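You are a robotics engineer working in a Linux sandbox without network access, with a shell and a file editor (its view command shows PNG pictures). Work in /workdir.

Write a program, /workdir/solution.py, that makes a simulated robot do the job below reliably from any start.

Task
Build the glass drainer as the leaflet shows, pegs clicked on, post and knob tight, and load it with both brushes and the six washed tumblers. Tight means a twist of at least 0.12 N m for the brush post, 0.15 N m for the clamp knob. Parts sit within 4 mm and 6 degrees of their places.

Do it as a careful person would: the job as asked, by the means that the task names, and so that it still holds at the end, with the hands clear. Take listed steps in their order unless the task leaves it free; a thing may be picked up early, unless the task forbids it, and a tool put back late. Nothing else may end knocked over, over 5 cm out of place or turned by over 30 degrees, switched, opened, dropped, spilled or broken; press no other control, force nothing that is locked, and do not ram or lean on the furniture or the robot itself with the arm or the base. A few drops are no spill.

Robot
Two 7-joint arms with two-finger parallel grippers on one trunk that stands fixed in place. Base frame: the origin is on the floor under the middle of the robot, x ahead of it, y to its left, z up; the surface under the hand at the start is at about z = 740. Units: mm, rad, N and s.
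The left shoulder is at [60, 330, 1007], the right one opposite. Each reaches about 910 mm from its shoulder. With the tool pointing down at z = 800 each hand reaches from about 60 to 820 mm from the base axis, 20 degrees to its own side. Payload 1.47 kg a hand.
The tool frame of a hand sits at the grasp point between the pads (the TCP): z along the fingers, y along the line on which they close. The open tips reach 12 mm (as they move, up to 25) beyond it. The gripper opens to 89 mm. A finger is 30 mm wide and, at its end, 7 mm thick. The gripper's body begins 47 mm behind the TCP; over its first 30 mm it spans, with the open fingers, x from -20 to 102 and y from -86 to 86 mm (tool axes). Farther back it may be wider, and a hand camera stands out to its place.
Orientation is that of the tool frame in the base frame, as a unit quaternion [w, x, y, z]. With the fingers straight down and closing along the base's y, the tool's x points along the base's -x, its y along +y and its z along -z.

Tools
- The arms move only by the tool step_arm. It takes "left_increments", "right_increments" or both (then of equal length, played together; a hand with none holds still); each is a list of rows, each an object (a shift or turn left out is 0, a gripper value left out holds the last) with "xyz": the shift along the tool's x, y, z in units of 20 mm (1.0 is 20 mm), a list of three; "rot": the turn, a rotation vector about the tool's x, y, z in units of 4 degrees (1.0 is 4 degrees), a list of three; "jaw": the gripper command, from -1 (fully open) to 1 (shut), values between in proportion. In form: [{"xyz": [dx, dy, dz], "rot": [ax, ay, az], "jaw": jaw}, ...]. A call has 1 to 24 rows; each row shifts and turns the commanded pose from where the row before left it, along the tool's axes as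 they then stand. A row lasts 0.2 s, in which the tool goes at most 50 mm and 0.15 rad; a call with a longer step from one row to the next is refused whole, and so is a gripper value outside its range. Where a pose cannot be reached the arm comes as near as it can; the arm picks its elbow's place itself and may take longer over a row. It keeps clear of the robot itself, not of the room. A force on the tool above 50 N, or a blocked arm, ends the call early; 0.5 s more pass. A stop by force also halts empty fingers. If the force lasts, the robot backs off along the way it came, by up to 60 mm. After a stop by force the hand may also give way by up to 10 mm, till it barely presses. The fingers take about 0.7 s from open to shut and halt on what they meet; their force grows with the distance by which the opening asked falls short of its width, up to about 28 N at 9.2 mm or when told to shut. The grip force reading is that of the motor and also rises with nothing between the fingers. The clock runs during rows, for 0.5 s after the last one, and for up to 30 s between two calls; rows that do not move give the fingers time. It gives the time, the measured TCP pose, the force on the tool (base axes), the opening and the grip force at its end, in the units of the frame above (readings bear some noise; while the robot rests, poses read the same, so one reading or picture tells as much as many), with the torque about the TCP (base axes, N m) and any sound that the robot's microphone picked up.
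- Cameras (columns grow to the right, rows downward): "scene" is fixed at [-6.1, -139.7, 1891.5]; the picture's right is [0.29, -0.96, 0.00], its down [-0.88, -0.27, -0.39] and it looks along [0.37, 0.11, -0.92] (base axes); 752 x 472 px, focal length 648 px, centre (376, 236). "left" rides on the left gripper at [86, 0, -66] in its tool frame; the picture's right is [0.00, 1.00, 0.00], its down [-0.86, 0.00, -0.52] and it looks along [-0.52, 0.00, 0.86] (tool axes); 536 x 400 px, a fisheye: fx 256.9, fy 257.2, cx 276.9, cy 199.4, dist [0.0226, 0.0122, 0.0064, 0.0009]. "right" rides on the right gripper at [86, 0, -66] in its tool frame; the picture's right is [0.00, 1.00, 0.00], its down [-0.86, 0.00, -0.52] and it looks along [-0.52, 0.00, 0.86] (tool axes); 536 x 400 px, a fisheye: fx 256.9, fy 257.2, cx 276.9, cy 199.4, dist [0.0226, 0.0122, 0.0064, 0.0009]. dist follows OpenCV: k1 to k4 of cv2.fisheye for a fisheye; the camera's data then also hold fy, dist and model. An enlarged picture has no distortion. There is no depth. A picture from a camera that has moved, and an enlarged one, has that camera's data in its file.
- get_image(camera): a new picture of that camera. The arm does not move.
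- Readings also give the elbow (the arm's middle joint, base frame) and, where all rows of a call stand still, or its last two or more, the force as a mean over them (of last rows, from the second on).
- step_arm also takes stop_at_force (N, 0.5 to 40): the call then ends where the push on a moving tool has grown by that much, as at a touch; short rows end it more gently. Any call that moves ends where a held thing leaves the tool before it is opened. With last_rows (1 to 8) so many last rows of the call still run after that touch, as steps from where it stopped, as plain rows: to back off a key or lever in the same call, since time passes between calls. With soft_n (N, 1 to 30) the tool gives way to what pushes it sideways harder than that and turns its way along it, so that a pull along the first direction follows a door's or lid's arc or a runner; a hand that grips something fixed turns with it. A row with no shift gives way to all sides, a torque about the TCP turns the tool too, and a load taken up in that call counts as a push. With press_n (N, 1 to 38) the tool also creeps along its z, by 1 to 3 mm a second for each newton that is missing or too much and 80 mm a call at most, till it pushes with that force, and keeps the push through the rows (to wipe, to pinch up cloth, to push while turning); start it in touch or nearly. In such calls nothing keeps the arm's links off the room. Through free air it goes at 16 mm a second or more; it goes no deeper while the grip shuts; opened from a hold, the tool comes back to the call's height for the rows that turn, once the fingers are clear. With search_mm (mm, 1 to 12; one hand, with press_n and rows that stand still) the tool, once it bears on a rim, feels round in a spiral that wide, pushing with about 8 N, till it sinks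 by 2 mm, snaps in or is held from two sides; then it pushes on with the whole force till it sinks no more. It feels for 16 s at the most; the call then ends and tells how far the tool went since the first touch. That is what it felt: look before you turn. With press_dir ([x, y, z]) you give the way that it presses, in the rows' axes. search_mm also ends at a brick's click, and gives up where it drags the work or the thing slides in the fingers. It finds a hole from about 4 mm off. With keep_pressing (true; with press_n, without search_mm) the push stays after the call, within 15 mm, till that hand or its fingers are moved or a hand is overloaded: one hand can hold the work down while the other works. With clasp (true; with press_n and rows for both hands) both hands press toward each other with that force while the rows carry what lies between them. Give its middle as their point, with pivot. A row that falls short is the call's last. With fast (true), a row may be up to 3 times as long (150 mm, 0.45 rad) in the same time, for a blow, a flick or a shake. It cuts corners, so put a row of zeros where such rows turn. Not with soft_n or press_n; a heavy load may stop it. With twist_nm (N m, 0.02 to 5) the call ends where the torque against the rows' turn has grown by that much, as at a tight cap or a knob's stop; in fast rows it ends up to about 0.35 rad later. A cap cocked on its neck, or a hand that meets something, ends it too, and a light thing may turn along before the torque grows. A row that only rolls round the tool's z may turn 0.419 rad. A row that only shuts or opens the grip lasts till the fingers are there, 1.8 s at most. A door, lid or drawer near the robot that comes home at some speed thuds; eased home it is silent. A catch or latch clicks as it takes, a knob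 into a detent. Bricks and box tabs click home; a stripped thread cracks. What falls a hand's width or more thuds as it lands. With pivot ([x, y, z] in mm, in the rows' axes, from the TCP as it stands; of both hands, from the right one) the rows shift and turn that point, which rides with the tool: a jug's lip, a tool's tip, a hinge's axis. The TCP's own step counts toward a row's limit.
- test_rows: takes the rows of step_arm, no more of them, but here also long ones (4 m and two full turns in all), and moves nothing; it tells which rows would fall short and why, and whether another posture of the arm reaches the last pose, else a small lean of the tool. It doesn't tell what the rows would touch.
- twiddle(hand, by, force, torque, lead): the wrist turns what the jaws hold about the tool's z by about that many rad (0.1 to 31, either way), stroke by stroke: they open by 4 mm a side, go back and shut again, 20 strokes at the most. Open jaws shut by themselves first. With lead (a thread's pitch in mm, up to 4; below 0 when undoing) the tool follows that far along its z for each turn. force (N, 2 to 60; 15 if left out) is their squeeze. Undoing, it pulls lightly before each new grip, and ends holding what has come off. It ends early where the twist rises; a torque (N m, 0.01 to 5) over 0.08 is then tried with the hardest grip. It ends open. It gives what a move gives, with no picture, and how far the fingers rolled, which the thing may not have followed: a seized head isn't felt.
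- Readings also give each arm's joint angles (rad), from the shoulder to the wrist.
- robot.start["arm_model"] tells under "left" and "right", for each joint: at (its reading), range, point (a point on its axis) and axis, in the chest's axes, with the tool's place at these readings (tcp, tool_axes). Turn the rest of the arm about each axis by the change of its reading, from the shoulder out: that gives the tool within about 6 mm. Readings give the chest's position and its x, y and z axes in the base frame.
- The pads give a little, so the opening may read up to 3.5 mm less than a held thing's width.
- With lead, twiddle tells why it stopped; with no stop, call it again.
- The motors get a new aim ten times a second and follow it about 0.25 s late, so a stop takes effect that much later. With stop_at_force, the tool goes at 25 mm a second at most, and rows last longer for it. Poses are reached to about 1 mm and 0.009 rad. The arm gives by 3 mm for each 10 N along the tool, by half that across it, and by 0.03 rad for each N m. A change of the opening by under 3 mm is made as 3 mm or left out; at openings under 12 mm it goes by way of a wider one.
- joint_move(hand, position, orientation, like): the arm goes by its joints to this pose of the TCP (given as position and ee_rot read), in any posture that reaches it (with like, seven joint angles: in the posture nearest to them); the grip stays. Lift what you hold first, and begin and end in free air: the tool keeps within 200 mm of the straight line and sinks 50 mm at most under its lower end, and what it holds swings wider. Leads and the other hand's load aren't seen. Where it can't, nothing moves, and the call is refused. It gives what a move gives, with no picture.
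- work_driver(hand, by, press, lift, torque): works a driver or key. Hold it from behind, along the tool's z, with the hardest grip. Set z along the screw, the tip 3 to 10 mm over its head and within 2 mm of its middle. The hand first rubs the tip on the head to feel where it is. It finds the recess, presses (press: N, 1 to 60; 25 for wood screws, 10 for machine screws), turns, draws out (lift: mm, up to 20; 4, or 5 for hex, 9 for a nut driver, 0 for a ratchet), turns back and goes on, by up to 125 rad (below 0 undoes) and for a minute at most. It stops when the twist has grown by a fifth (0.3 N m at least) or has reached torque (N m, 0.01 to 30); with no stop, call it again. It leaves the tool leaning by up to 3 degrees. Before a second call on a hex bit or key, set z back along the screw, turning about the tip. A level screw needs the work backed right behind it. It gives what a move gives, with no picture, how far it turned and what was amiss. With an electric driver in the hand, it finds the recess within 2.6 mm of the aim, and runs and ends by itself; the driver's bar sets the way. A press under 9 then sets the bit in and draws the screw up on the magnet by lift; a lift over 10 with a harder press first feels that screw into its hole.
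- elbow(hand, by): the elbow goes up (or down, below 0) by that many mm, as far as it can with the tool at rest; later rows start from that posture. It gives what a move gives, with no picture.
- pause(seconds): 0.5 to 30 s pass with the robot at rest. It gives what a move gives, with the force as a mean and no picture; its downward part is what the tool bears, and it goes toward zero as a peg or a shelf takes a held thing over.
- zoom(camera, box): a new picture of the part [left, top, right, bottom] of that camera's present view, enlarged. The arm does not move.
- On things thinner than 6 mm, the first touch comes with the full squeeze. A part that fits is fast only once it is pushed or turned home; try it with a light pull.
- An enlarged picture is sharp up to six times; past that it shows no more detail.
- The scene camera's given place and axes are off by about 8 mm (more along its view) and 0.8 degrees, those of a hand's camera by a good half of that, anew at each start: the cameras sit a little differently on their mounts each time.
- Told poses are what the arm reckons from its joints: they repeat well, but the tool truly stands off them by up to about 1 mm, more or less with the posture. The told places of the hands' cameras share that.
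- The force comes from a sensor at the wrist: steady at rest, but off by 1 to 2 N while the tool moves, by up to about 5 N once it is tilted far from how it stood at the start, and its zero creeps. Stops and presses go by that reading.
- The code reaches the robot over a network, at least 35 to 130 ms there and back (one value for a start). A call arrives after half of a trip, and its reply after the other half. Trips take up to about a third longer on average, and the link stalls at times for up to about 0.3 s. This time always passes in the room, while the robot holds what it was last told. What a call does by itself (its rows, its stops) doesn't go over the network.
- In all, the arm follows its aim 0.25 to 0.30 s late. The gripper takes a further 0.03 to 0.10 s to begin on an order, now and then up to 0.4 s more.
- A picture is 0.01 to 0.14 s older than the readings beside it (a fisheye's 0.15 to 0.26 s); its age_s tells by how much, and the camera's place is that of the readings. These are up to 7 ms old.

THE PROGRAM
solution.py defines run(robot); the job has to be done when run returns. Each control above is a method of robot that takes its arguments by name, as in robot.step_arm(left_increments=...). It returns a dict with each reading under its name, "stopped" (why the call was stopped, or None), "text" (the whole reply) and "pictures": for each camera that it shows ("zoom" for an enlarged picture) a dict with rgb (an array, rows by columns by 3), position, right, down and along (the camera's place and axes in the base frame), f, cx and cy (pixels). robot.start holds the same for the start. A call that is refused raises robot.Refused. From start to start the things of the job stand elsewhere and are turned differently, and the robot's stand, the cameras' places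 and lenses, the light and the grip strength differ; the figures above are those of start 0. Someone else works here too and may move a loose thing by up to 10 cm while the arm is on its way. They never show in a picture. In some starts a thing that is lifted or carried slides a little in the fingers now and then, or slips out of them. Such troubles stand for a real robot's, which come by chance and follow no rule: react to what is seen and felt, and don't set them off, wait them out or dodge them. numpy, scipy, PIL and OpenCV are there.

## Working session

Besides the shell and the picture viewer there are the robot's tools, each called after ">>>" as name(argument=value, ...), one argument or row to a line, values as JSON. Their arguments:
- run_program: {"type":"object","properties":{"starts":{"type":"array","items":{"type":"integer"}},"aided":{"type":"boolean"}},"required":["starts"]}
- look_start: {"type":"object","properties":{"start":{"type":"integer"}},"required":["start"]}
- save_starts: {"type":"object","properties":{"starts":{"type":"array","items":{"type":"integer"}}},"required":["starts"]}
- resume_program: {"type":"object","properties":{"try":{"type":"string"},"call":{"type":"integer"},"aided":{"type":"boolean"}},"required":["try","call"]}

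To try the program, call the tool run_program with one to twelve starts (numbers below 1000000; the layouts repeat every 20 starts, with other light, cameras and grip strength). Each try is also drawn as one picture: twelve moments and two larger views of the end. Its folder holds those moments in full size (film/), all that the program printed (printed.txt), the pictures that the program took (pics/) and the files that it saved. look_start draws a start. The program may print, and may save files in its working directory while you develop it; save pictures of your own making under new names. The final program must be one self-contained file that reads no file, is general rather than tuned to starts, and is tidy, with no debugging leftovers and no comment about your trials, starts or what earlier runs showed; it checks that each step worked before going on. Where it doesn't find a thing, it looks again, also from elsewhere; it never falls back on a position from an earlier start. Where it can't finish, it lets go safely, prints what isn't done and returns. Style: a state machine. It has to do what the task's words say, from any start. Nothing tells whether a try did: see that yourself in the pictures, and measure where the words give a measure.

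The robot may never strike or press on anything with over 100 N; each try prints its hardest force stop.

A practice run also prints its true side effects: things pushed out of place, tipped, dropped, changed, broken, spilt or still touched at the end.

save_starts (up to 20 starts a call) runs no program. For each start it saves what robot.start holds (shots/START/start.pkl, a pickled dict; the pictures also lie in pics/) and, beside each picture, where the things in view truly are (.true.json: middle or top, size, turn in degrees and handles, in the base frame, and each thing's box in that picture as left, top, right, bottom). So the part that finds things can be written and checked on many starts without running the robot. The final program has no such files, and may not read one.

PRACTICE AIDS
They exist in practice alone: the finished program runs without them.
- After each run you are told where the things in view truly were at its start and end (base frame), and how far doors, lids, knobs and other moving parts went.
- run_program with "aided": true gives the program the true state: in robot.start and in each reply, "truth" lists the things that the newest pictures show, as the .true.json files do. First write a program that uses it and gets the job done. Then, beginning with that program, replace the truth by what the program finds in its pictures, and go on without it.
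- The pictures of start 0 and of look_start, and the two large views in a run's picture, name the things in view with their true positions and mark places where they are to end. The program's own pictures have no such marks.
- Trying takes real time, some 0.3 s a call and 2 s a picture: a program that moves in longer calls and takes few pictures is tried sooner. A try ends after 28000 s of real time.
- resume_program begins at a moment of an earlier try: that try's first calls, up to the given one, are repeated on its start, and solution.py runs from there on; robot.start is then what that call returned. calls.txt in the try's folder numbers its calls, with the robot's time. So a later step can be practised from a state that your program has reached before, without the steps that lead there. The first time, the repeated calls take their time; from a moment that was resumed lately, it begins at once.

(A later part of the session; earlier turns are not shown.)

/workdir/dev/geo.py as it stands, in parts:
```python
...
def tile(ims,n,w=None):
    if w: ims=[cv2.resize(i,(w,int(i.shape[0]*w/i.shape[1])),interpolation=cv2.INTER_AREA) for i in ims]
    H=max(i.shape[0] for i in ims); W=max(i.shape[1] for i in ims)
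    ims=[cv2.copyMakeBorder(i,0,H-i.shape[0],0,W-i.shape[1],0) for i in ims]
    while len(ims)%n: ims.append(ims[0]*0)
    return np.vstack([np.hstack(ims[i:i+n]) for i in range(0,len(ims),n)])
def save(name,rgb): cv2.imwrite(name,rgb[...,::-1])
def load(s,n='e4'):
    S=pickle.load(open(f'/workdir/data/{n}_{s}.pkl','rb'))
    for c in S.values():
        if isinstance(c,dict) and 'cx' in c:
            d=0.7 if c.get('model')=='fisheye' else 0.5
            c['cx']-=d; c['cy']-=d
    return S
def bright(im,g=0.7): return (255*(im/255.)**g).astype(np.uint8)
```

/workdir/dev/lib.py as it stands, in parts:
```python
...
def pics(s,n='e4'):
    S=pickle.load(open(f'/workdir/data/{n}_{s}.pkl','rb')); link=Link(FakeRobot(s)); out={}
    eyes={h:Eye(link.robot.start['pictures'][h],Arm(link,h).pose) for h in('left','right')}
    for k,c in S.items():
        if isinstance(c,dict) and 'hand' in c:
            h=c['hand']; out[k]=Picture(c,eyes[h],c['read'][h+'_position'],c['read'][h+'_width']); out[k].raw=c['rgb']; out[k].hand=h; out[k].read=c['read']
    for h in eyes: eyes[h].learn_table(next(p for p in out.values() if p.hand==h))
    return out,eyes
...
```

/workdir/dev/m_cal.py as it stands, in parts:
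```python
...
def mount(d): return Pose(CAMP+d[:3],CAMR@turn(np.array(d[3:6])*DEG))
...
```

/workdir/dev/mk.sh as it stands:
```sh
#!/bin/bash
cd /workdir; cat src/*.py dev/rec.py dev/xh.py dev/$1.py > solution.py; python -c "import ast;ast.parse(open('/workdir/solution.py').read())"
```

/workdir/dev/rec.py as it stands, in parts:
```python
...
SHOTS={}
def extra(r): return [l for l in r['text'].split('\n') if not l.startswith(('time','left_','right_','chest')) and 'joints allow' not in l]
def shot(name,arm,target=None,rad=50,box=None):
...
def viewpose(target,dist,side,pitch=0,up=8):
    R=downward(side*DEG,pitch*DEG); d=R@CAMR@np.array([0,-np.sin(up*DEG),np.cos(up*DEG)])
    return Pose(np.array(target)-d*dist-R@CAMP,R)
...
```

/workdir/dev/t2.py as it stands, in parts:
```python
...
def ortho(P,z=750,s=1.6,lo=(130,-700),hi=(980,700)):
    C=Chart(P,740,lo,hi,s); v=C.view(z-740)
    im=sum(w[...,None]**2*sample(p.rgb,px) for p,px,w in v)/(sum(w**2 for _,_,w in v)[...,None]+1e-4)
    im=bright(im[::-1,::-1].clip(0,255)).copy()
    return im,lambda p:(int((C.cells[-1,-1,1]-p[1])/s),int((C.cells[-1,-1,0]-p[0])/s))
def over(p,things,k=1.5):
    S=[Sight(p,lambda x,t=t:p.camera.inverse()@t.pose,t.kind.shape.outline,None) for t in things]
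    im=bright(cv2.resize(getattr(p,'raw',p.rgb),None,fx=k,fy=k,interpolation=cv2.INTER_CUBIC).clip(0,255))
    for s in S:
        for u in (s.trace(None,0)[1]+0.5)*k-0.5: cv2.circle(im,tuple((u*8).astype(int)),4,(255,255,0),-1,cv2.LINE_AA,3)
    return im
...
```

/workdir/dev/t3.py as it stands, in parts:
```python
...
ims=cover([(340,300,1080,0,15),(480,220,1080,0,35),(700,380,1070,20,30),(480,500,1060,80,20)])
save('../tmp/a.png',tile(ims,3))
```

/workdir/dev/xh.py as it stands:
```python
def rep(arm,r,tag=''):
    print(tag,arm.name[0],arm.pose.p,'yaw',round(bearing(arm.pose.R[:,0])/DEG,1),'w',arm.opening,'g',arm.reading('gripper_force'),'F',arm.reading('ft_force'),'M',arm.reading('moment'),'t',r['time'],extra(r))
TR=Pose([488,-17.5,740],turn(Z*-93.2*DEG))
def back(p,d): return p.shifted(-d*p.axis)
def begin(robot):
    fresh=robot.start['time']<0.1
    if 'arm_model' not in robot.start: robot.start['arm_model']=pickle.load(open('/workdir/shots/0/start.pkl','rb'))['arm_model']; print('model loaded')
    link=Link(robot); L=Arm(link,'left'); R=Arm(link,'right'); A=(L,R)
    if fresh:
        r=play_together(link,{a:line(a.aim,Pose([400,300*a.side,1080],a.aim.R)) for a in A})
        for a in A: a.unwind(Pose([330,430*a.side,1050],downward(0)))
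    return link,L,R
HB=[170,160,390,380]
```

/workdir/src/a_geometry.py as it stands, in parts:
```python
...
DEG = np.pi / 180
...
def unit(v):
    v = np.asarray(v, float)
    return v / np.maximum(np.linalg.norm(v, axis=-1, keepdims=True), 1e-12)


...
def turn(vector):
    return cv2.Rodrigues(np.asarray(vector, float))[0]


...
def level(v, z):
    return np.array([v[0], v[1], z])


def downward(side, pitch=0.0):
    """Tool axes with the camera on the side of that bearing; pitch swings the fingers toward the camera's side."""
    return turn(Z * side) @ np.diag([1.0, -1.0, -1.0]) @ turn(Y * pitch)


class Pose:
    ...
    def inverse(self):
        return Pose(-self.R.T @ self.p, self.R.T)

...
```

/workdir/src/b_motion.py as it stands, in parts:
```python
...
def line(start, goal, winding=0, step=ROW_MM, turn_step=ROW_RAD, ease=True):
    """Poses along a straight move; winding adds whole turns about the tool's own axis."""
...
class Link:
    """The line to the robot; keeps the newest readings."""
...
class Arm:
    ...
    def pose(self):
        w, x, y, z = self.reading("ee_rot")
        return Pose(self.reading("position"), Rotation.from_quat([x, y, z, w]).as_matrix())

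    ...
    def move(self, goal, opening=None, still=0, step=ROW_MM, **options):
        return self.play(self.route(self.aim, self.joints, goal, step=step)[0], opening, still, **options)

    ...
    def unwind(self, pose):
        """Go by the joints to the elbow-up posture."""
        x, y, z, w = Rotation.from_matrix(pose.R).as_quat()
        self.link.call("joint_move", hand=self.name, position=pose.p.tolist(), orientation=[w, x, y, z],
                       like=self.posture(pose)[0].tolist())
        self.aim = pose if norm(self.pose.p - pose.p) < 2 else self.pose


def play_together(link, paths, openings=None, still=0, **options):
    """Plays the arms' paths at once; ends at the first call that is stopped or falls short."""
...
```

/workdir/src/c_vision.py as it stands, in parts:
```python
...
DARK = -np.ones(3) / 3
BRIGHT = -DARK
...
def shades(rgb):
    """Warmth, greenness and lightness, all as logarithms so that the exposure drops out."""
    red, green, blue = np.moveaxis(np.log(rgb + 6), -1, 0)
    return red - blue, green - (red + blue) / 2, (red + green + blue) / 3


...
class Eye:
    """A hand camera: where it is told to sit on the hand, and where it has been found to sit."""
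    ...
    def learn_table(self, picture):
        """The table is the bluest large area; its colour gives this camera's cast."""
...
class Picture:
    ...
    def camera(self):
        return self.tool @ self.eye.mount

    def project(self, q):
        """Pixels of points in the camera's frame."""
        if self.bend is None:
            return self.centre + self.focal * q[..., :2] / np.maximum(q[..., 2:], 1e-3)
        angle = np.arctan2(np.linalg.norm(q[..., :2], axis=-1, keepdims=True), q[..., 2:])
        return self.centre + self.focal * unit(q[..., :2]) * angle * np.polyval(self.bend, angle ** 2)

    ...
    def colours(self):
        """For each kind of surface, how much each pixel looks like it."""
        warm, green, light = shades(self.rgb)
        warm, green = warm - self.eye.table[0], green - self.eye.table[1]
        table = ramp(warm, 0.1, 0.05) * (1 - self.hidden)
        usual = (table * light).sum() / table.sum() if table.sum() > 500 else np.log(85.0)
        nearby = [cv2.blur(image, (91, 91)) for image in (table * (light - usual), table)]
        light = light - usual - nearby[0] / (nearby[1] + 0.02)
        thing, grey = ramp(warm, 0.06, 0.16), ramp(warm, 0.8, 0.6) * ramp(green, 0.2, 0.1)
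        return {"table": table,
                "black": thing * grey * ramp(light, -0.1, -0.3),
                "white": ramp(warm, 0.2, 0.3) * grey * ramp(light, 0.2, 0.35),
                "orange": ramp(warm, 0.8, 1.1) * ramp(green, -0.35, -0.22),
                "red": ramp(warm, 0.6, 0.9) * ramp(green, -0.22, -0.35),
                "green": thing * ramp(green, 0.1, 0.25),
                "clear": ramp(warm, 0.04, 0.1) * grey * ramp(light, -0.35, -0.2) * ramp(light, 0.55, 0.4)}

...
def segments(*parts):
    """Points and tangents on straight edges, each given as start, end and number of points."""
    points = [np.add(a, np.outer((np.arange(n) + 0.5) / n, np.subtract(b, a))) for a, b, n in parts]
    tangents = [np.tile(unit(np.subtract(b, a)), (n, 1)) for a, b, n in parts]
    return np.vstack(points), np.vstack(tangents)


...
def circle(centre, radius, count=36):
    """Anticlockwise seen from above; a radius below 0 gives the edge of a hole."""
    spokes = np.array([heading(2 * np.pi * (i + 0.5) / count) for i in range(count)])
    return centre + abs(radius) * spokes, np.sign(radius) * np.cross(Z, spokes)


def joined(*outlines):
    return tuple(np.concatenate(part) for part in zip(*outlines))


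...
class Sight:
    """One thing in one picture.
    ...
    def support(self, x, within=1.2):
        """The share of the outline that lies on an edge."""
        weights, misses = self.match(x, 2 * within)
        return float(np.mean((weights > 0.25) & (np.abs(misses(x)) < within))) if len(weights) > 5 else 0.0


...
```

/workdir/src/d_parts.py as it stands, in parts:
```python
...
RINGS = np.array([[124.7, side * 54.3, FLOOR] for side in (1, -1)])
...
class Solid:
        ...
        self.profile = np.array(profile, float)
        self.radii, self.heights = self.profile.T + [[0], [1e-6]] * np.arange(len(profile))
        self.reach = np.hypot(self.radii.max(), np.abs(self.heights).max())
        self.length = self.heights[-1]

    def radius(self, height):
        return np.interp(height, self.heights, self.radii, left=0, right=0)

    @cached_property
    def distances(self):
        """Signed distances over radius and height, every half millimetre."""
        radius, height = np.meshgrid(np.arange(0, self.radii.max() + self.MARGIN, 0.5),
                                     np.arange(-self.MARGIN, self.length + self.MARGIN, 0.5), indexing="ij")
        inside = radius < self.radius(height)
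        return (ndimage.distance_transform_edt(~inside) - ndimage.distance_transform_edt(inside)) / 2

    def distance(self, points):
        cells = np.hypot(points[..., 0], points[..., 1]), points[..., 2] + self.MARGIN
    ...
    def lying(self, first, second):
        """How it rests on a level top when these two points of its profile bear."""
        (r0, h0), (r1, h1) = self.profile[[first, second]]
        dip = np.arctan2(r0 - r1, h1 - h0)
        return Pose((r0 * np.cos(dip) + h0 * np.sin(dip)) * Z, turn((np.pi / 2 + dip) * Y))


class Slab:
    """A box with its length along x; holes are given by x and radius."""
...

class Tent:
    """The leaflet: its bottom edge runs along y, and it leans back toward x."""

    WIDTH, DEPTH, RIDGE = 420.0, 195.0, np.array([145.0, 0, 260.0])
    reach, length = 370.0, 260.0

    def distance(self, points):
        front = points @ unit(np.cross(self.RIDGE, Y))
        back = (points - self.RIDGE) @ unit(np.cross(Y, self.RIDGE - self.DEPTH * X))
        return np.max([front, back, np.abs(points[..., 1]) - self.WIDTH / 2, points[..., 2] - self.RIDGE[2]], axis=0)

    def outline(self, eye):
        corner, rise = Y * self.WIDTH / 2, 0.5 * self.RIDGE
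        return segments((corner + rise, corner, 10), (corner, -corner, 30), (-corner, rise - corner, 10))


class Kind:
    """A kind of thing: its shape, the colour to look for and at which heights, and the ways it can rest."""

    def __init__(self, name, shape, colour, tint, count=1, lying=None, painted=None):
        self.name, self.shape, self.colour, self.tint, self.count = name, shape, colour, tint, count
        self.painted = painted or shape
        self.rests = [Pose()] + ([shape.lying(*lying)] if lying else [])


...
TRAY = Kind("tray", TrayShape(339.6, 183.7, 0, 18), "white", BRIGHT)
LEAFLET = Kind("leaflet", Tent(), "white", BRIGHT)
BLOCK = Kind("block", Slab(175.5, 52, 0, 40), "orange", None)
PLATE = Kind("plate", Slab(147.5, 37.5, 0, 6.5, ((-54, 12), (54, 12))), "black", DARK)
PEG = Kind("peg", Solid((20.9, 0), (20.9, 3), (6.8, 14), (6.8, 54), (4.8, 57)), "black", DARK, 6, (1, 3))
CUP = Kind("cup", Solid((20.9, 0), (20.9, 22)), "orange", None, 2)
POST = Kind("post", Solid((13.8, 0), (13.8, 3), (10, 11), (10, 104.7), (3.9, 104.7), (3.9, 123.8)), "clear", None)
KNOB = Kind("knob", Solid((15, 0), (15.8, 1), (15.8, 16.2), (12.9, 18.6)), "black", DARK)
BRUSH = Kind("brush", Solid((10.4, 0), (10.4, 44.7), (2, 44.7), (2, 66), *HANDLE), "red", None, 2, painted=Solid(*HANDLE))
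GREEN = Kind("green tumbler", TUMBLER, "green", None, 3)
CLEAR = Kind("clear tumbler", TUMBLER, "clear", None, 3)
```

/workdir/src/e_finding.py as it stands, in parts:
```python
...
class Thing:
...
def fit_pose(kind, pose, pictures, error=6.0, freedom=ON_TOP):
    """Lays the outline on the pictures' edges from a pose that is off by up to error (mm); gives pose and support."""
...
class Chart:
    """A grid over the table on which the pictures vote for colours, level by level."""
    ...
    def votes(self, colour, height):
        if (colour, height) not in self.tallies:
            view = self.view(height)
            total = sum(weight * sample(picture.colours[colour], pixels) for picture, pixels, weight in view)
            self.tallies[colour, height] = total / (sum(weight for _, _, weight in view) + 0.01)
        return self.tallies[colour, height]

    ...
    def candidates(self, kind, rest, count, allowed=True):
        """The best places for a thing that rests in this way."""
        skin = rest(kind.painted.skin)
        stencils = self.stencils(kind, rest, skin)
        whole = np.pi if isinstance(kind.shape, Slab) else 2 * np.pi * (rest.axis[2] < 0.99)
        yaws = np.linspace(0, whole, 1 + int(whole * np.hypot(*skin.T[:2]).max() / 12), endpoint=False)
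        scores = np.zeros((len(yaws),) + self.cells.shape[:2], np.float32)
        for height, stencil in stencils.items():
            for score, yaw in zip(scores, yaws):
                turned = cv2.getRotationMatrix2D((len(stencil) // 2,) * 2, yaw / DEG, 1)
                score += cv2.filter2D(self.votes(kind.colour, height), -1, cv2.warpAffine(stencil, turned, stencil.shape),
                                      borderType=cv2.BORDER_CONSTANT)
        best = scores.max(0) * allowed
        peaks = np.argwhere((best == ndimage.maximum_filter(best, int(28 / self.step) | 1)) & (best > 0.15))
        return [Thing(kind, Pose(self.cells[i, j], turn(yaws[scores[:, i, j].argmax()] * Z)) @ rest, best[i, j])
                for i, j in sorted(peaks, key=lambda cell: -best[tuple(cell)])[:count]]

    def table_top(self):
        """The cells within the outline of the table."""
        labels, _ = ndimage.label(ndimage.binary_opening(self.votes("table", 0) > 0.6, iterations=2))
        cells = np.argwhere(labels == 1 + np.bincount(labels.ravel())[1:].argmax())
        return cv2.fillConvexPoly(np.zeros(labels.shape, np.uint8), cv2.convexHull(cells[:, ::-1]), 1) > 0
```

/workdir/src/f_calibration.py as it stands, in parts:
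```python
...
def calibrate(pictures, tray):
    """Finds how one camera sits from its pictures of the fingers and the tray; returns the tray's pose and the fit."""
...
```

View /workdir/tmp/a.png

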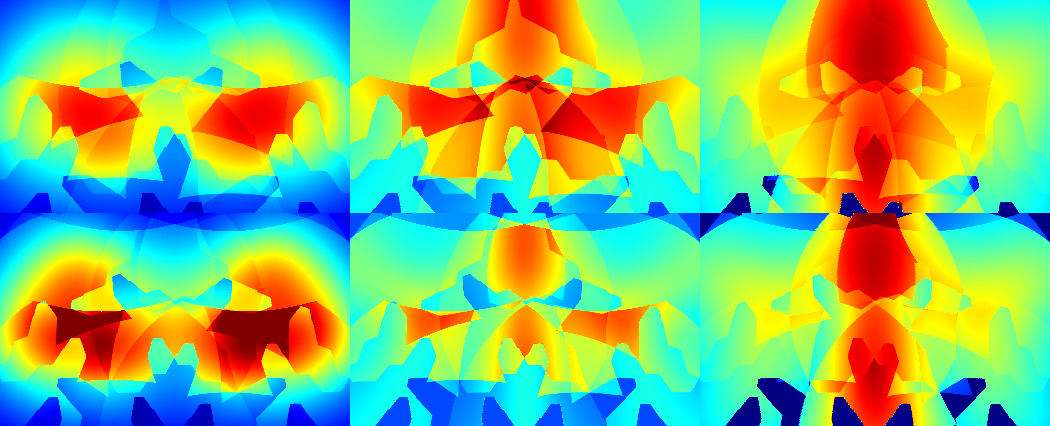

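```bash
cd /workdir; cat > dev/e7.py <<'E'
def main(robot):
    link=Link(robot); L=Arm(link,'left'); R=Arm(link,'right'); A=(L,R)
    r=play_together(link,{a:line(a.aim,Pose([400,300*a.side,1080],a.aim.R)) for a in A})
    V=[(350,290,1080,0,3),(480,220,1080,0,35),(700,380,1070,20,32),(430,500,1060,80,20)]
    for i,(x,y,z,side,pitch) in enumerate(V):
        G={a:Pose([x,y*a.side,z],downward(side*a.side*DEG,pitch*DEG)) for a in A}
        if i==0:
            for a in A: a.unwind(G[a])
        else: r=play_together(link,{a:line(a.aim,G[a]) for a in A})
        if r['stopped'] or extra(r): print(extra(r))
        for a in A: shot(f's{i}_'+a.name,a)
    eyes={a.name:Eye(robot.start['pictures'][a.name],Arm(Link(robot),a.name).pose) for a in A}
    P=[Picture(c,eyes[c['hand']],c['read'][c['hand']+'_position'],89) for c in SHOTS.values()]
    eyes['left'].learn_table(P[2]); eyes['right'].learn_table(P[3])
    T=Chart(P,740,(200,-400),(900,400),8).candidates(TRAY,Pose(),1)[0]; print(T.pose.p,T.score)
    for a in A:
        for i,(side,pitch) in enumerate([(80,0),(-80,10)]):
            r=a.move(viewpose(T.pose.p,400,side*a.side,pitch))
            if r['stopped'] or extra(r): print(extra(r))
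            shot(f'z{i}_'+a.name,a,box=[120,20,434,334])
        r=a.move(Pose([330,500*a.side,1060],downward(30*DEG*a.side)))
        print(a.joints)
E
dev/mk.sh e7
```

```text
(no output)
```

>>> run_program(
  starts=[21,22,23,24,25,26,27,28,29,30],
)

```text
start 21: the program ran to its end; ended at 56 s after 32 calls; force stops 0; side effects: none; picture: runs/014_start21/film.png
truly, at the start (base frame, mm): 
truly, at the end (base frame, mm): 
[512. -64. 740.] 0.382343
[-1.04 -0.59  0.35  2.27  0.19  1.44 -0.24]
[-0.68 -0.55  0.09  2.27  0.05  1.41 -0.09]

start 22: the program ran to its end; ended at 56 s after 32 calls; force stops 0; side effects: none; picture: runs/014_start22/film.png
truly, at the start (base frame, mm): 
truly, at the end (base frame, mm): 
[480.  40. 740.] 0.40625155
[-0.63 -0.55  0.05  2.28  0.02  1.41 -0.06]
[-0.85 -0.56  0.22  2.27  0.12  1.42 -0.16]

start 23: the program ran to its end; ended at 53 s after 32 calls; force stops 0; side effects: none; picture: runs/014_start23/film.png
truly, at the start (base frame, mm): 
truly, at the end (base frame, mm): 
[600. -40. 740.] 0.3694032
[-1.06 -0.6   0.37  2.27  0.21  1.44 -0.26]
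[-1.02 -0.59  0.34  2.28  0.19  1.43 -0.24]

start 24: the program ran to its end; ended at 53 s after 32 calls; force stops 0; side effects: none; picture: runs/014_start24/film.png
truly, at the start (base frame, mm): 
truly, at the end (base frame, mm): 
[496. -16. 740.] 0.39644355
[-0.84 -0.56  0.21  2.27  0.11  1.42 -0.15]
[-0.72 -0.55  0.12  2.27  0.07  1.42 -0.11]

start 25: the program ran to its end; ended at 54 s after 32 calls; force stops 0; side effects: none; picture: runs/014_start25/film.png
truly, at the start (base frame, mm): 
truly, at the end (base frame, mm): 
[592. -64. 740.] 0.39077312
[-1.06 -0.6   0.37  2.27  0.21  1.44 -0.26]
[-0.98 -0.58  0.31  2.27  0.17  1.43 -0.22]

start 26: the program ran to its end; ended at 54 s after 32 calls; force stops 0; side effects: none; picture: runs/014_start26/film.png
truly, at the start (base frame, mm): 
truly, at the end (base frame, mm): 
[456. -56. 740.] 0.37200743
[-0.82 -0.56  0.19  2.28  0.1   1.42 -0.15]
[-0.51 -0.55 -0.04  2.28 -0.02  1.41 -0.02]

start 27: the program ran to its end; ended at 53 s after 32 calls; force stops 0; side effects: none; picture: runs/014_start27/film.png
truly, at the start (base frame, mm): 
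truly, at the end (base frame, mm): 
[560.  -8. 740.] 0.35593444
[-1.   -0.58  0.33  2.27  0.18  1.43 -0.23]
[-0.98 -0.58  0.31  2.27  0.17  1.43 -0.22]

start 28: the program ran to its end; ended at 52 s after 32 calls; force stops 0; side effects: none; picture: runs/014_start28/film.png
truly, at the start (base frame, mm): 
truly, at the end (base frame, mm): 
[600.  56. 740.] 0.40816596
[-0.99 -0.58  0.32  2.27  0.18  1.43 -0.22]
[-1.05 -0.59  0.36  2.27  0.2   1.44 -0.26]

start 29: the program ran to its end; ended at 54 s after 32 calls; force stops 0; side effects: none; picture: runs/014_start29/film.png
truly, at the start (base frame, mm): 
truly, at the end (base frame, mm): 
[536.  48. 740.] 0.37439594
[-0.82 -0.56  0.2   2.27  0.1   1.42 -0.15]
[-1.03 -0.59  0.35  2.27  0.2   1.44 -0.24]

start 30: the program ran to its end; ended at 56 s after 32 calls; force stops 0; side effects: none; picture: runs/014_start30/film.png
truly, at the start (base frame, mm): 
truly, at the end (base frame, mm): 
[568.  32. 740.] 0.38698006
[-0.95 -0.57  0.29  2.27  0.16  1.43 -0.21]
[-1.04 -0.59  0.35  2.27  0.2   1.43 -0.24]
```

>>> run_program(
  starts=[31,32,33,34,35,36,37,38,39,40],
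)

```text
start 31: the program ran to its end; ended at 53 s after 32 calls; force stops 0; side effects: none; picture: runs/015_start31/film.png
truly, at the start (base frame, mm): 
truly, at the end (base frame, mm): 
[528. 112. 740.] 0.3975686
[-0.65 -0.55  0.07  2.28  0.04  1.41 -0.08]
[-1.1  -0.6   0.4   2.27  0.23  1.44 -0.28]

start 32: the program ran to its end; ended at 55 s after 32 calls; force stops 0; side effects: none; picture: runs/015_start32/film.png
truly, at the start (base frame, mm): 
truly, at the end (base frame, mm): 
[448. -56. 740.] 0.3920136
[-0.76 -0.55  0.15  2.27  0.08  1.42 -0.13]
[-0.49 -0.55 -0.06  2.27 -0.03  1.42 -0.01]

start 33: the program ran to its end; ended at 56 s after 32 calls; force stops 0; side effects: none; picture: runs/015_start33/film.png
truly, at the start (base frame, mm): 
truly, at the end (base frame, mm): 
[576. -56. 740.] 0.38794798
[-1.08 -0.6   0.38  2.27  0.21  1.44 -0.26]
[-0.93 -0.57  0.27  2.27  0.15  1.43 -0.2 ]

start 34: the program ran to its end; ended at 55 s after 32 calls; force stops 0; side effects: none; picture: runs/015_start34/film.png
truly, at the start (base frame, mm): 
truly, at the end (base frame, mm): 
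[408.  48. 740.] 0.36754036
[-0.36 -0.55 -0.15  2.27 -0.08  1.42  0.04]
[-0.61 -0.55  0.03  2.27  0.02  1.41 -0.06]

start 35: the program ran to its end; ended at 55 s after 32 calls; force stops 0; side effects: none; picture: runs/015_start35/film.png
truly, at the start (base frame, mm): 
truly, at the end (base frame, mm): 
[656.   8. 740.] 0.37836677
[-0.94 -0.57  0.28  2.27  0.15  1.43 -0.21]
[-0.24 -0.58 -0.26  2.29 -0.13  1.4   0.08]

start 36: the program ran to its end; ended at 53 s after 32 calls; force stops 0; side effects: none; picture: runs/015_start36/film.png
truly, at the start (base frame, mm): 
truly, at the end (base frame, mm): 
[504. -48. 740.] 0.3706448
[-0.95 -0.58  0.28  2.28  0.16  1.43 -0.21]
[-0.68 -0.55  0.09  2.27  0.04  1.41 -0.09]

start 37: the program ran to its end; ended at 53 s after 32 calls; force stops 0; side effects: none; picture: runs/015_start37/film.png
truly, at the start (base frame, mm): 
truly, at the end (base frame, mm): 
[448. -48. 740.] 0.3635574
[-0.76 -0.56  0.15  2.28  0.08  1.41 -0.12]
[-0.49 -0.55 -0.06  2.27 -0.03  1.41 -0.01]

start 38: the program ran to its end; ended at 53 s after 32 calls; force stops 0; side effects: none; picture: runs/015_start38/film.png
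truly, at the start (base frame, mm): 
truly, at the end (base frame, mm): 
[488. 104. 740.] 0.36698413
[-0.52 -0.55 -0.03  2.27 -0.02  1.41 -0.02]
[-1.04 -0.59  0.35  2.27  0.2   1.44 -0.25]

start 39: the program ran to its end; ended at 55 s after 32 calls; force stops 0; side effects: none; picture: runs/015_start39/film.png
truly, at the start (base frame, mm): 
truly, at the end (base frame, mm): 
[600.  96. 740.] 0.3916851
[-0.94 -0.57  0.28  2.27  0.15  1.43 -0.2 ]
['right hand out of reach, approached as far as the arm can: row 14 (row 14: the arm is stretched; short by 6.0 mm and 0.14 rad)']
[-0.31 -0.56 -0.19  2.28 -0.1   1.42  0.07]

start 40: the program ran to its end; ended at 55 s after 32 calls; force stops 0; side effects: none; picture: runs/015_start40/film.png
truly, at the start (base frame, mm): 
truly, at the end (base frame, mm): 
[488. -16. 740.] 0.3823081
[-0.8  -0.56  0.18  2.27  0.09  1.42 -0.13]
[-0.72 -0.55  0.12  2.28  0.06  1.41 -0.1 ]
```

```bash
cd /workdir; rm -f tmp/*.png; for d in runs/014_start* runs/015_start*; do n=${d##*start}; mv $d/shots.pkl data/e7_$((n%20)).pkl; done; python - <<'E'
s=open('src/d_parts.py').read()
a=s.index("class Tent:"); b=s.index("class Kind:")
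s=s[:a]+'''class Tent:
    """The leaflet: its bottom edge runs along x, and it leans back toward y."""

    FRONT, RIDGE, BACK = np.array([[0, -30.0, 0], [0, 115, 260], [0, 165, 0]])
    HALF = 210 * X
    reach, length = 370.0, 260.0
    skin = np.linspace(np.linspace(FRONT - HALF, FRONT + HALF, 12), np.linspace(RIDGE - HALF, RIDGE + HALF, 12), 8)

    def distance(self, points):
        front = (points - self.RIDGE) @ unit(np.cross(X, self.RIDGE - self.FRONT))
        back = (points - self.RIDGE) @ unit(np.cross(self.RIDGE - self.BACK, X))
        return np.max([front, back, np.abs(points[..., 0]) - self.HALF[0], points[..., 2] - self.length], axis=0)

    def outline(self, eye):
        left, right, rise = self.FRONT - self.HALF, self.FRONT + self.HALF, (self.RIDGE - self.FRONT) / 2
        return segments((left + rise, left, 10), (left, right, 30), (right, right + rise, 10))


'''+s[b:]
s=s.replace('Kind("leaflet", Tent(), "white", BRIGHT)','Kind("leaflet", Tent(), "white", BRIGHT, painted=Slab(420, 60, 0, 5))')
s=s.replace('''self.rests = [Pose()] + ([shape.lying(*lying)] if lying else [])''','''self.rests = [Pose()] + list(rests) + ([shape.lying(*lying)] if lying else [])''').replace("lying=None, painted=None):","lying=None, painted=None, rests=()):")
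s=s.replace('''(54, 12))), "black", DARK)''','''(54, 12))), "black", DARK, rests=[Pose(13.3 * Z)])''')
open('src/d_parts.py','w').write(s)
s=open('src/c_vision.py').read()
s=s.replace('''    @cached_property
    def colours(self):''','''    def hide(self, points):
        """Leaves out what lies within the outline of these points."""
        points = self.camera.inverse()(points.reshape(-1, 3))
        pixels = self.project(points[points[:, 2] > 0])
        if len(pixels):
            cv2.fillConvexPoly(self.hidden, cv2.convexHull(np.clip(pixels, -3000, 3000).astype(np.int32)), 1)

    @cached_property
    def colours(self):''')
open('src/c_vision.py','w').write(s)
E
cat > src/g_scene.py <<'E'


# --------------------------------------------------------------------------- what stands on the table

TABLE_LOW, TABLE_HIGH = (130, -700), (1000, 700)
PARTS = PEG, CUP, PLATE, KNOB, BRUSH, GREEN, CLEAR


def half_turned(pose):
    return pose @ Pose(R=turn(np.pi * Z))


def ring_support(tray, pictures):
    outline = joined(*[circle(level(ring, 14), radius) for ring in RINGS for radius in (25.7, 22.7)])
    return sum(Sight(picture, lambda x: picture.camera.inverse() @ tray, lambda eye: outline, None,
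                     picture.hidden).support(None) for picture in pictures)


def stands_on(thing, other):
    return other.distance(level(thing.middle, other.pose.p[2]) + np.outer(np.arange(-20, 130, 4), Z)).min() < 3


def sift(chart, wanted, known, allowed=True):
    """The best candidates that do not stand in one another; wanted gives the number for each kind."""
    candidates = [thing for kind, count in wanted.items() if count for rest in kind.rests
                  for thing in chart.candidates(kind, rest, count + 3, allowed) if thing.score > 0.25]
    for thing in candidates:
        thing.pose, thing.support = fit_pose(thing.kind, thing.pose, chart.pictures)
    found = []
    for thing in sorted(candidates, key=lambda thing: -thing.score * thing.support):
        if (thing.support > 0.3 and sum(other.kind is thing.kind for other in found) < wanted[thing.kind]
                and not any(stands_on(thing, other) or stands_on(other, thing) for other in known + found)):
            found.append(thing)
    return found
E
cat > dev/t4.py <<'E'
from t2 import *
def prep7(s):
    f=f'/workdir/data/c7_{s}.pkl'; P,E=pics(s,'e7')
    for h in E: E[h].learn_table(P['s1_'+h])
    if not os.path.exists(f):
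        T=Chart([p for k,p in P.items() if k[0]=='s'],740,(200,-400),(900,400),8).candidates(TRAY,Pose(),1)[0]; o={}
        P,E2=pics(s,'e7')
        for h in E:
            t,sup=calibrate([P['z0_'+h],P['z1_'+h]],T.pose); o[h]=(t.p,t.R,E2[h].mount.p,E2[h].mount.R); print(s,h,t.p,round(sup,2))
        pickle.dump(o,open(f,'wb')); return prep7(s)
    o=pickle.load(open(f,'rb'))
    for h in E: E[h].mount=Pose(*o[h][2:])
    return P,E,Pose((o['left'][0]+o['right'][0])/2,o['left'][1])
def stock(s,verbose=True):
    P,E,T=prep7(s); V=list(P.values()); t=time.time(); Zs=[p for p in V if p.bend is None]
    a,b=ring_support(T,Zs),ring_support(half_turned(T),Zs)
    if b>a: T=half_turned(T)
    tray=Thing(TRAY,T); z=T.p[2]
    C=Chart(V,z,TABLE_LOW,TABLE_HIGH,8); top=C.table_top()
    c=C.candidates(LEAFLET,Pose(),3,(tray.distance(C.cells)>10)&top)
    for th in c:
        if th.pose.R[:,1]@th.pose.p<0: th.pose=half_turned(th.pose)
        th.pose,th.support=fit_pose(LEAFLET,th.pose,V,20)
    leaf=max(c,key=lambda t:t.support)
    for p in V: p.hide(leaf.pose(LEAFLET.shape.skin))
    C=Chart(V,z,TABLE_LOW,TABLE_HIGH,4); top=cv2.resize(top.astype(np.uint8),C.cells.shape[1::-1],interpolation=0)>0
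    top&=leaf.distance(C.cells)>0
    F=sift(C,{k:k.count for k in (BLOCK,)+PARTS},[],top)
    blk=[t for t in F if t.kind is BLOCK][0]
    ends=[fit_pose(POST,blk.pose@Pose([x,0,5.6]),V,3) for x in (-60,60)]
    po=max(ends,key=lambda e:e[1]); post=Thing(POST,po[0]); post.support=po[1]; F.append(post)
    print(s,f't{time.time()-t:.0f} ring {a:.1f}/{b:.1f} leaf',' '.join(f'{t.score:.2f}/{t.support:.2f}' for t in c),'post',' '.join(f'{e[1]:.2f}' for e in ends),'|',' '.join(f'{k.name[:5]}{sum(t.kind is k for t in F)}:{min([t.score for t in F if t.kind is k],default=0):.2f}/{min([t.support for t in F if t.kind is k],default=0):.2f}' for k in (BLOCK,)+PARTS),flush=True)
    pickle.dump([(t.kind.name,t.pose.p,t.pose.R) for t in [tray,leaf]+F],open(f'/workdir/data/f7_{s}.pkl','wb'))
    return P,[tray,leaf]+F
if __name__=='__main__':
    for s in map(int,sys.argv[1:]):
        P,F=stock(s)
        save(f'../tmp/s{s}.png',tile([over(P[k],F) for k in ('s2_left','s2_right','s0_left','s0_right')],2))
E
cd dev; export OMP_NUM_THREADS=1; (python t4.py 0 1 2 3 4 5 6 7 8 9 > ../tmp/o1.txt 2>&1 & python t4.py 10 11 12 13 14 15 16 17 18 19 > ../tmp/o2.txt 2>&1; wait); cat ../tmp/o?.txt | grep -v "^[0-9]* \(left\|right\)"; cat ../tmp/o?.txt | grep "^[0-9]* \(left\|right\)" | awk '{print $NF}' | sort | head -3
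```

```text
0 t17 ring 1.1/3.0 leaf 0.31/0.13 0.31/0.14 0.28/0.12 post 0.69 0.25 | block1:0.42/0.94 peg6:0.51/0.31 cup2:0.82/0.57 plate1:0.66/0.48 knob1:0.90/0.96 brush2:0.72/0.75 green3:0.66/0.79 clear3:0.53/0.49
1 t20 ring 1.3/3.0 leaf 0.32/0.13 0.30/0.16 0.29/0.15 post 0.63 0.38 | block1:0.49/0.93 peg6:0.50/0.49 cup2:0.78/0.65 plate1:0.80/0.55 knob1:0.85/1.00 brush2:0.72/0.96 green3:0.64/0.83 clear3:0.52/0.52
2 t20 ring 1.0/3.2 leaf 0.31/0.11 0.30/0.12 0.28/0.11 post 0.67 0.32 | block1:0.55/0.83 peg6:0.67/0.81 cup2:0.83/0.57 plate1:0.74/0.51 knob1:0.88/0.96 brush2:0.72/0.89 green1:0.67/0.82 clear3:0.54/0.38
Traceback (most recent call last):
  File "/workdir/dev/t4.py", line 37, in <module>
    P,F=stock(s)
        ~~~~~^^^
  File "/workdir/dev/t4.py", line 29, in stock
    blk=[t for t in F if t.kind is BLOCK][0]
        ~~~~~~~~~~~~~~~~~~~~~~~~~~~~~~~~~^^^
IndexError: list index out of range
10 t17 ring 1.2/2.8 leaf 0.30/0.15 0.28/0.12 0.28/0.16 post 0.68 0.25 | block1:0.54/0.96 peg6:0.69/0.83 cup2:0.84/0.65 plate1:0.82/0.46 knob0:0.00/0.00 brush2:0.74/0.93 green2:0.65/0.85 clear3:0.53/0.64
11 t20 ring 1.2/2.9 leaf 0.29/0.14 0.29/0.10 0.27/0.17 post 0.58 0.30 | block1:0.43/0.90 peg6:0.66/0.80 cup2:0.81/0.62 plate1:0.60/0.51 knob1:0.90/0.97 brush2:0.74/0.84 green3:0.62/0.80 clear3:0.42/0.58
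12 t20 ring 2.7/1.4 leaf 0.44/0.16 0.43/0.14 0.38/0.19 post 0.63 0.29 | block1:0.45/0.89 peg6:0.69/0.79 cup2:0.71/0.62 plate1:0.78/0.61 knob1:0.85/1.00 brush2:0.73/0.90 green3:0.62/0.71 clear3:0.54/0.56
13 t18 ring 1.2/3.1 leaf 0.30/0.09 0.27/0.16 0.27/0.17 post 0.47 0.40 | block1:0.51/0.69 peg6:0.72/0.83 cup2:0.84/0.70 plate1:0.81/0.57 knob1:0.87/0.96 brush1:0.74/0.92 green3:0.65/0.81 clear3:0.53/0.60
14 t17 ring 1.2/2.9 leaf 0.31/0.28 0.31/0.09 0.31/0.08 post 0.61 0.27 | block1:0.44/0.92 peg6:0.67/0.78 cup2:0.80/0.67 plate1:0.78/0.66 knob1:0.87/0.99 brush2:0.74/0.85 green3:0.65/0.75 clear3:0.51/0.55
15 t17 ring 2.4/1.2 leaf 0.34/0.13 0.32/0.13 0.30/0.14 post 0.66 0.41 | block1:0.59/0.95 peg5:0.67/0.89 cup2:0.38/0.46 plate1:0.72/0.48 knob1:0.87/0.96 brush1:0.71/0.87 green3:0.60/0.75 clear2:0.53/0.65
16 t17 ring 1.3/2.9 leaf 0.36/0.15 0.32/0.23 0.29/0.09 post 0.70 0.38 | block1:0.43/0.84 peg6:0.41/0.31 cup2:0.86/0.61 plate1:0.78/0.42 knob1:0.85/0.97 brush2:0.74/0.90 green3:0.64/0.79 clear3:0.51/0.55
17 t19 ring 1.1/3.1 leaf 0.31/0.12 0.31/0.11 0.29/0.07 post 0.62 0.22 | block1:0.45/0.91 peg6:0.68/0.92 cup2:0.86/0.62 plate1:0.71/0.52 knob1:0.84/0.98 brush2:0.72/0.91 green2:0.51/0.65 clear2:0.54/0.48
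18 t20 ring 2.7/1.2 leaf 0.32/0.16 0.31/0.16 0.31/0.13 post 0.70 0.25 | block1:0.44/0.87 peg6:0.69/0.79 cup2:0.83/0.65 plate1:0.79/0.44 knob1:0.86/1.00 brush2:0.77/0.90 green3:0.63/0.75 clear3:0.40/0.42
19 t20 ring 1.2/2.9 leaf 0.29/0.13 0.28/0.09 0.27/0.18 post 0.68 0.30 | block1:0.52/0.90 peg6:0.67/0.83 cup1:0.86/0.54 plate1:0.76/0.52 knob1:0.92/1.00 brush2:0.75/0.94 green3:0.65/0.70 clear3:0.48/0.54
0.85
0.86
0.88
```

```bash
cd /workdir/dev; rm -f ../tmp/*.png; cat > t5.py <<'E'
from t4 import *
ims=[]
for s in (0,15):
    P,E,T=prep7(s); V=list(P.values()); C=Chart(V,740,TABLE_LOW,TABLE_HIGH,4)
    g=lambda m:np.repeat((m*255).astype(np.uint8)[::-1,::-1,None],3,2)
    ims+=[ortho(V,740,4,TABLE_LOW,TABLE_HIGH)[0],g(C.votes('white',0)),g(C.votes('table',0)),g(C.table_top()*1.)]
save('../tmp/a.png',tile(ims,4))
E
python t5.py
```

```text
(no output)
```

View /workdir/tmp/a.png

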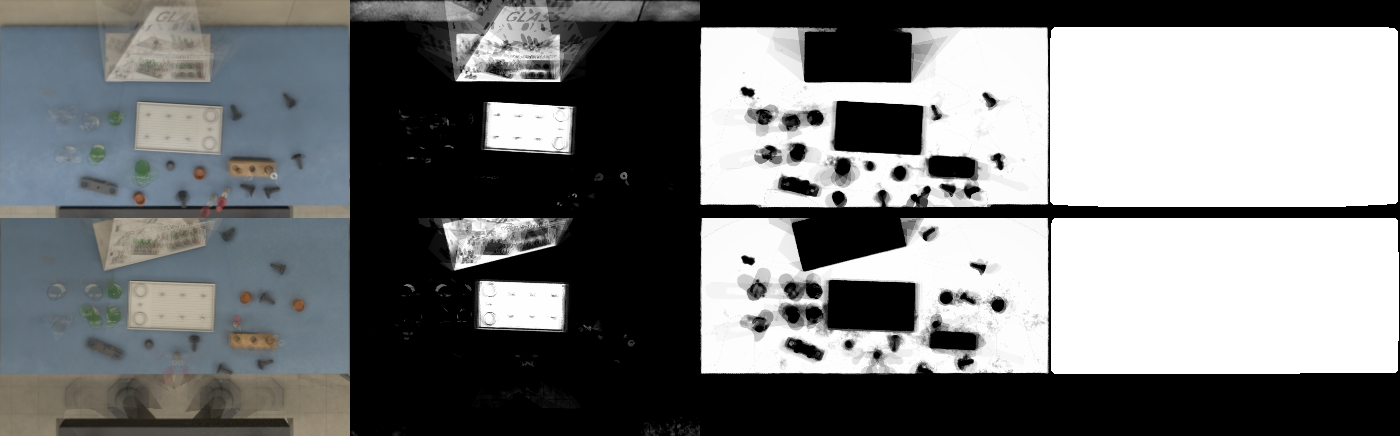

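```bash
cd /workdir; rm -f tmp/*.png; python - <<'E'
s=open('src/d_parts.py').read()
s=s.replace("[[0, -30.0, 0], [0, 115, 260], [0, 165, 0]]","[[0, -97.5, 0], [0, 47.5, 260], [0, 97.5, 0]]")
s=s.replace('"white", BRIGHT, painted=Slab(420, 60, 0, 5))','"any", BRIGHT, painted=Slab(420, 195, -2, 2))')
open('src/d_parts.py','w').write(s)
s=open('src/c_vision.py').read()
s=s.replace('''return {"table": table,
''','''return {"table": table,
                "any": thing,
''')
open('src/c_vision.py','w').write(s)
s=open('src/g_scene.py').read()
s=s.replace("(1000, 700)","(1060, 700)")
open('src/g_scene.py','w').write(s)
E
cd dev; export OMP_NUM_THREADS=1; (python t4.py 0 1 2 3 4 5 6 7 8 9 > ../tmp/o1.txt 2>&1 & python t4.py 10 11 12 13 14 15 16 17 18 19 > ../tmp/o2.txt 2>&1; wait); cat ../tmp/o?.txt | grep -v "^[0-9]* \(left\|right\)"
```

```text
0 t20 ring 1.1/3.0 leaf 0.55/0.13 0.55/0.18 0.55/0.23 post 0.67 0.23 | block1:0.42/0.94 peg6:0.60/0.71 cup2:0.82/0.57 plate1:0.66/0.48 knob1:0.90/0.96 brush2:0.72/0.75 green3:0.66/0.79 clear3:0.53/0.49
1 t22 ring 1.3/3.0 leaf 0.50/0.19 0.50/0.17 0.50/0.18 post 0.60 0.24 | block1:0.48/0.94 peg6:0.70/0.79 cup2:0.78/0.65 plate1:0.80/0.55 knob1:0.85/1.00 brush2:0.72/0.96 green3:0.64/0.83 clear3:0.52/0.52
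2 t19 ring 1.0/3.2 leaf 0.51/0.17 0.51/0.19 0.51/0.26 post 0.67 0.32 | block1:0.55/0.83 peg6:0.67/0.81 cup2:0.83/0.57 plate1:0.80/0.45 knob1:0.88/0.96 brush2:0.72/0.89 green3:0.63/0.70 clear3:0.51/0.46
Traceback (most recent call last):
  File "/workdir/dev/t4.py", line 37, in <module>
    P,F=stock(s)
        ~~~~~^^^
  File "/workdir/dev/t4.py", line 29, in stock
    blk=[t for t in F if t.kind is BLOCK][0]
        ~~~~~~~~~~~~~~~~~~~~~~~~~~~~~~~~~^^^
IndexError: list index out of range
10 t20 ring 1.2/2.8 leaf 0.48/0.09 0.40/0.13 0.37/0.24 post 0.68 0.25 | block1:0.54/0.96 peg6:0.69/0.83 cup2:0.83/0.63 plate1:0.82/0.47 knob1:0.89/0.97 brush2:0.74/0.93 green3:0.52/0.81 clear3:0.54/0.62
11 t21 ring 1.2/2.9 leaf 0.50/0.08 0.49/0.14 0.44/0.11 post 0.58 0.30 | block1:0.43/0.90 peg6:0.66/0.80 cup2:0.81/0.62 plate1:0.60/0.51 knob1:0.90/0.97 brush2:0.74/0.84 green3:0.32/0.78 clear3:0.47/0.54
12 t19 ring 2.7/1.4 leaf 0.49/0.14 0.48/0.14 0.45/0.18 post 0.63 0.29 | block1:0.45/0.89 peg6:0.69/0.79 cup2:0.71/0.62 plate1:0.78/0.61 knob1:0.85/1.00 brush2:0.73/0.90 green3:0.62/0.70 clear3:0.54/0.56
Traceback (most recent call last):
  File "/workdir/dev/t4.py", line 37, in <module>
    P,F=stock(s)
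        ~~~~~^^^
  File "/workdir/dev/t4.py", line 29, in stock
    blk=[t for t in F if t.kind is BLOCK][0]
        ~~~~~~~~~~~~~~~~~~~~~~~~~~~~~~~~~^^^
IndexError: list index out of range
```

```bash
cd /workdir; sed -i 's/whole = np.pi if isinstance(kind.shape, Slab)/whole = np.pi if isinstance(kind.painted, Slab)/' src/e_finding.py
cd dev; export OMP_NUM_THREADS=1; (python t4.py 0 1 2 3 4 5 6 7 8 9 > ../tmp/o1.txt 2>&1 & python t4.py 10 11 12 13 14 15 16 17 18 19 > ../tmp/o2.txt 2>&1; wait); cat ../tmp/o?.txt | grep -v "^[0-9]* \(left\|right\)"
```

```text
0 t18 ring 1.1/3.0 leaf 0.65/0.73 0.56/0.21 0.55/0.18 post 0.67 0.23 | block1:0.42/0.94 peg6:0.60/0.71 cup2:0.82/0.57 plate1:0.60/0.60 knob1:0.90/0.96 brush2:0.72/0.75 green3:0.66/0.79 clear3:0.53/0.49
1 t21 ring 1.3/3.0 leaf 0.63/0.85 0.50/0.19 0.50/0.17 post 0.60 0.24 | block1:0.48/0.94 peg6:0.70/0.79 cup2:0.78/0.65 plate1:0.80/0.55 knob1:0.85/1.00 brush2:0.72/0.96 green3:0.64/0.83 clear3:0.52/0.52
2 t19 ring 1.0/3.2 leaf 0.63/0.76 0.51/0.17 0.51/0.19 post 0.67 0.32 | block1:0.55/0.83 peg6:0.67/0.81 cup2:0.83/0.57 plate1:0.80/0.45 knob1:0.88/0.96 brush2:0.72/0.89 green3:0.63/0.70 clear3:0.51/0.46
Traceback (most recent call last):
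  File "/workdir/dev/t4.py", line 37, in <module>
    P,F=stock(s)
        ~~~~~^^^
  File "/workdir/dev/t4.py", line 29, in stock
    blk=[t for t in F if t.kind is BLOCK][0]
        ~~~~~~~~~~~~~~~~~~~~~~~~~~~~~~~~~^^^
IndexError: list index out of range
10 t19 ring 1.2/2.8 leaf 0.66/0.74 0.60/0.28 0.55/0.65 post 0.68 0.25 | block1:0.54/0.96 peg6:0.69/0.83 cup2:0.83/0.63 plate1:0.82/0.47 knob1:0.89/0.97 brush2:0.74/0.93 green3:0.63/0.83 clear3:0.52/0.66
11 t21 ring 1.2/2.9 leaf 0.57/0.79 0.56/0.78 0.55/0.26 post 0.58 0.30 | block1:0.43/0.90 peg6:0.66/0.80 cup2:0.81/0.62 plate1:0.60/0.51 knob1:0.90/0.97 brush2:0.74/0.84 green3:0.62/0.79 clear3:0.46/0.58
12 t19 ring 2.7/1.4 leaf 0.67/0.58 0.57/0.48 0.51/0.18 post 0.63 0.29 | block1:0.45/0.89 peg6:0.69/0.85 cup2:0.71/0.62 plate1:0.78/0.61 knob1:0.85/1.00 brush2:0.73/0.90 green3:0.62/0.70 clear3:0.54/0.56
13 t21 ring 1.2/3.1 leaf 0.64/0.85 0.57/0.35 0.52/0.23 post 0.64 0.28 | block1:0.61/0.91 peg6:0.71/0.87 cup2:0.77/0.67 plate1:0.81/0.57 knob1:0.87/0.96 brush2:0.74/0.89 green3:0.65/0.81 clear3:0.53/0.60
14 t20 ring 1.2/2.9 leaf 0.65/0.71 0.57/0.24 0.52/0.24 post 0.61 0.27 | block1:0.44/0.92 peg6:0.67/0.79 cup2:0.80/0.67 plate1:0.78/0.66 knob1:0.87/0.99 brush2:0.74/0.85 green3:0.64/0.74 clear3:0.51/0.55
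15 t23 ring 2.4/1.2 leaf 0.70/0.78 0.63/0.78 0.62/0.23 post 0.63 0.35 | block1:0.58/0.82 peg6:0.67/0.72 cup2:0.85/0.61 plate1:0.72/0.48 knob1:0.87/0.96 brush2:0.71/0.87 green3:0.60/0.75 clear2:0.53/0.65
16 t22 ring 1.3/2.9 leaf 0.63/0.73 0.53/0.25 0.53/0.15 post 0.66 0.30 | block1:0.43/0.93 peg6:0.62/0.80 cup2:0.86/0.61 plate1:0.78/0.42 knob1:0.85/0.97 brush2:0.74/0.88 green3:0.64/0.79 clear3:0.51/0.55
17 t21 ring 1.1/3.1 leaf 0.64/0.71 0.54/0.29 0.54/0.17 post 0.62 0.22 | block1:0.45/0.91 peg6:0.68/0.92 cup2:0.86/0.62 plate1:0.71/0.52 knob1:0.84/0.98 brush2:0.72/0.91 green3:0.62/0.70 clear3:0.52/0.47
18 t26 ring 2.7/1.2 leaf 0.65/0.71 0.53/0.17 0.52/0.21 post 0.70 0.25 | block1:0.44/0.87 peg6:0.69/0.79 cup2:0.83/0.65 plate1:0.79/0.44 knob1:0.86/1.00 brush2:0.77/0.90 green3:0.63/0.75 clear3:0.50/0.57
19 t29 ring 1.2/2.9 leaf 0.59/0.72 0.59/0.86 0.57/0.18 post 0.68 0.30 | block1:0.52/0.90 peg6:0.67/0.82 cup2:0.85/0.59 plate1:0.76/0.54 knob1:0.89/1.00 brush2:0.75/0.94 green3:0.64/0.75 clear3:0.47/0.57
```

```bash
cd /workdir/dev; cat > t5.py <<'E'
from t4 import *
ims=[]
P,E,T=prep7(3); V=list(P.values()); C=Chart(V,740,TABLE_LOW,TABLE_HIGH,4)
g=lambda m:np.repeat((m.clip(0,1)*255).astype(np.uint8)[...,None],3,2)
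for th in C.candidates(BLOCK,Pose(),3): print(th.pose.p,th.score,fit_pose(BLOCK,th.pose,V)[1])
p=P['s1_right']; ims+=[bright(p.raw),g(p.colours['orange'])]
w,gr,l=shades(p.rgb); ims+=[g((w-p.eye.table[0])/2)]
P,E,T=prep7(15); V=list(P.values()); C=Chart(V,740,TABLE_LOW,TABLE_HIGH,4)
for th in C.candidates(CLEAR,Pose(),6,C.table_top()): print(th.pose.p,th.score,fit_pose(CLEAR,th.pose,V)[1])
for k in ('s1_left','s2_left','s3_left'): p=P[k]; ims+=[bright(p.raw)]
for k in ('s1_left','s2_left','s3_left'): p=P[k]; ims+=[g(p.colours['clear'])]
save('../tmp/a.png',tile(ims,3))
E
python t5.py
```

```text
[ 466. -380.  740.] 0.555477 0.9167047102971375
[462. -72. 740.] 0.15894607 0.24978690836124529
[454.   8. 740.] 0.15158087 0.12317494191524192
[570. 456. 740.] 0.5581873 0.682857644096782
[706. 468. 740.] 0.53325593 0.6518073446910787
[718. 336. 740.] 0.48329902 0.28225303199587454
[1018.  136.  740.] 0.40966856 0.560685981371239
[814. 236. 740.] 0.40769008 0.309648804710081
[878. 296. 740.] 0.39057702 0.2686477723522219
```

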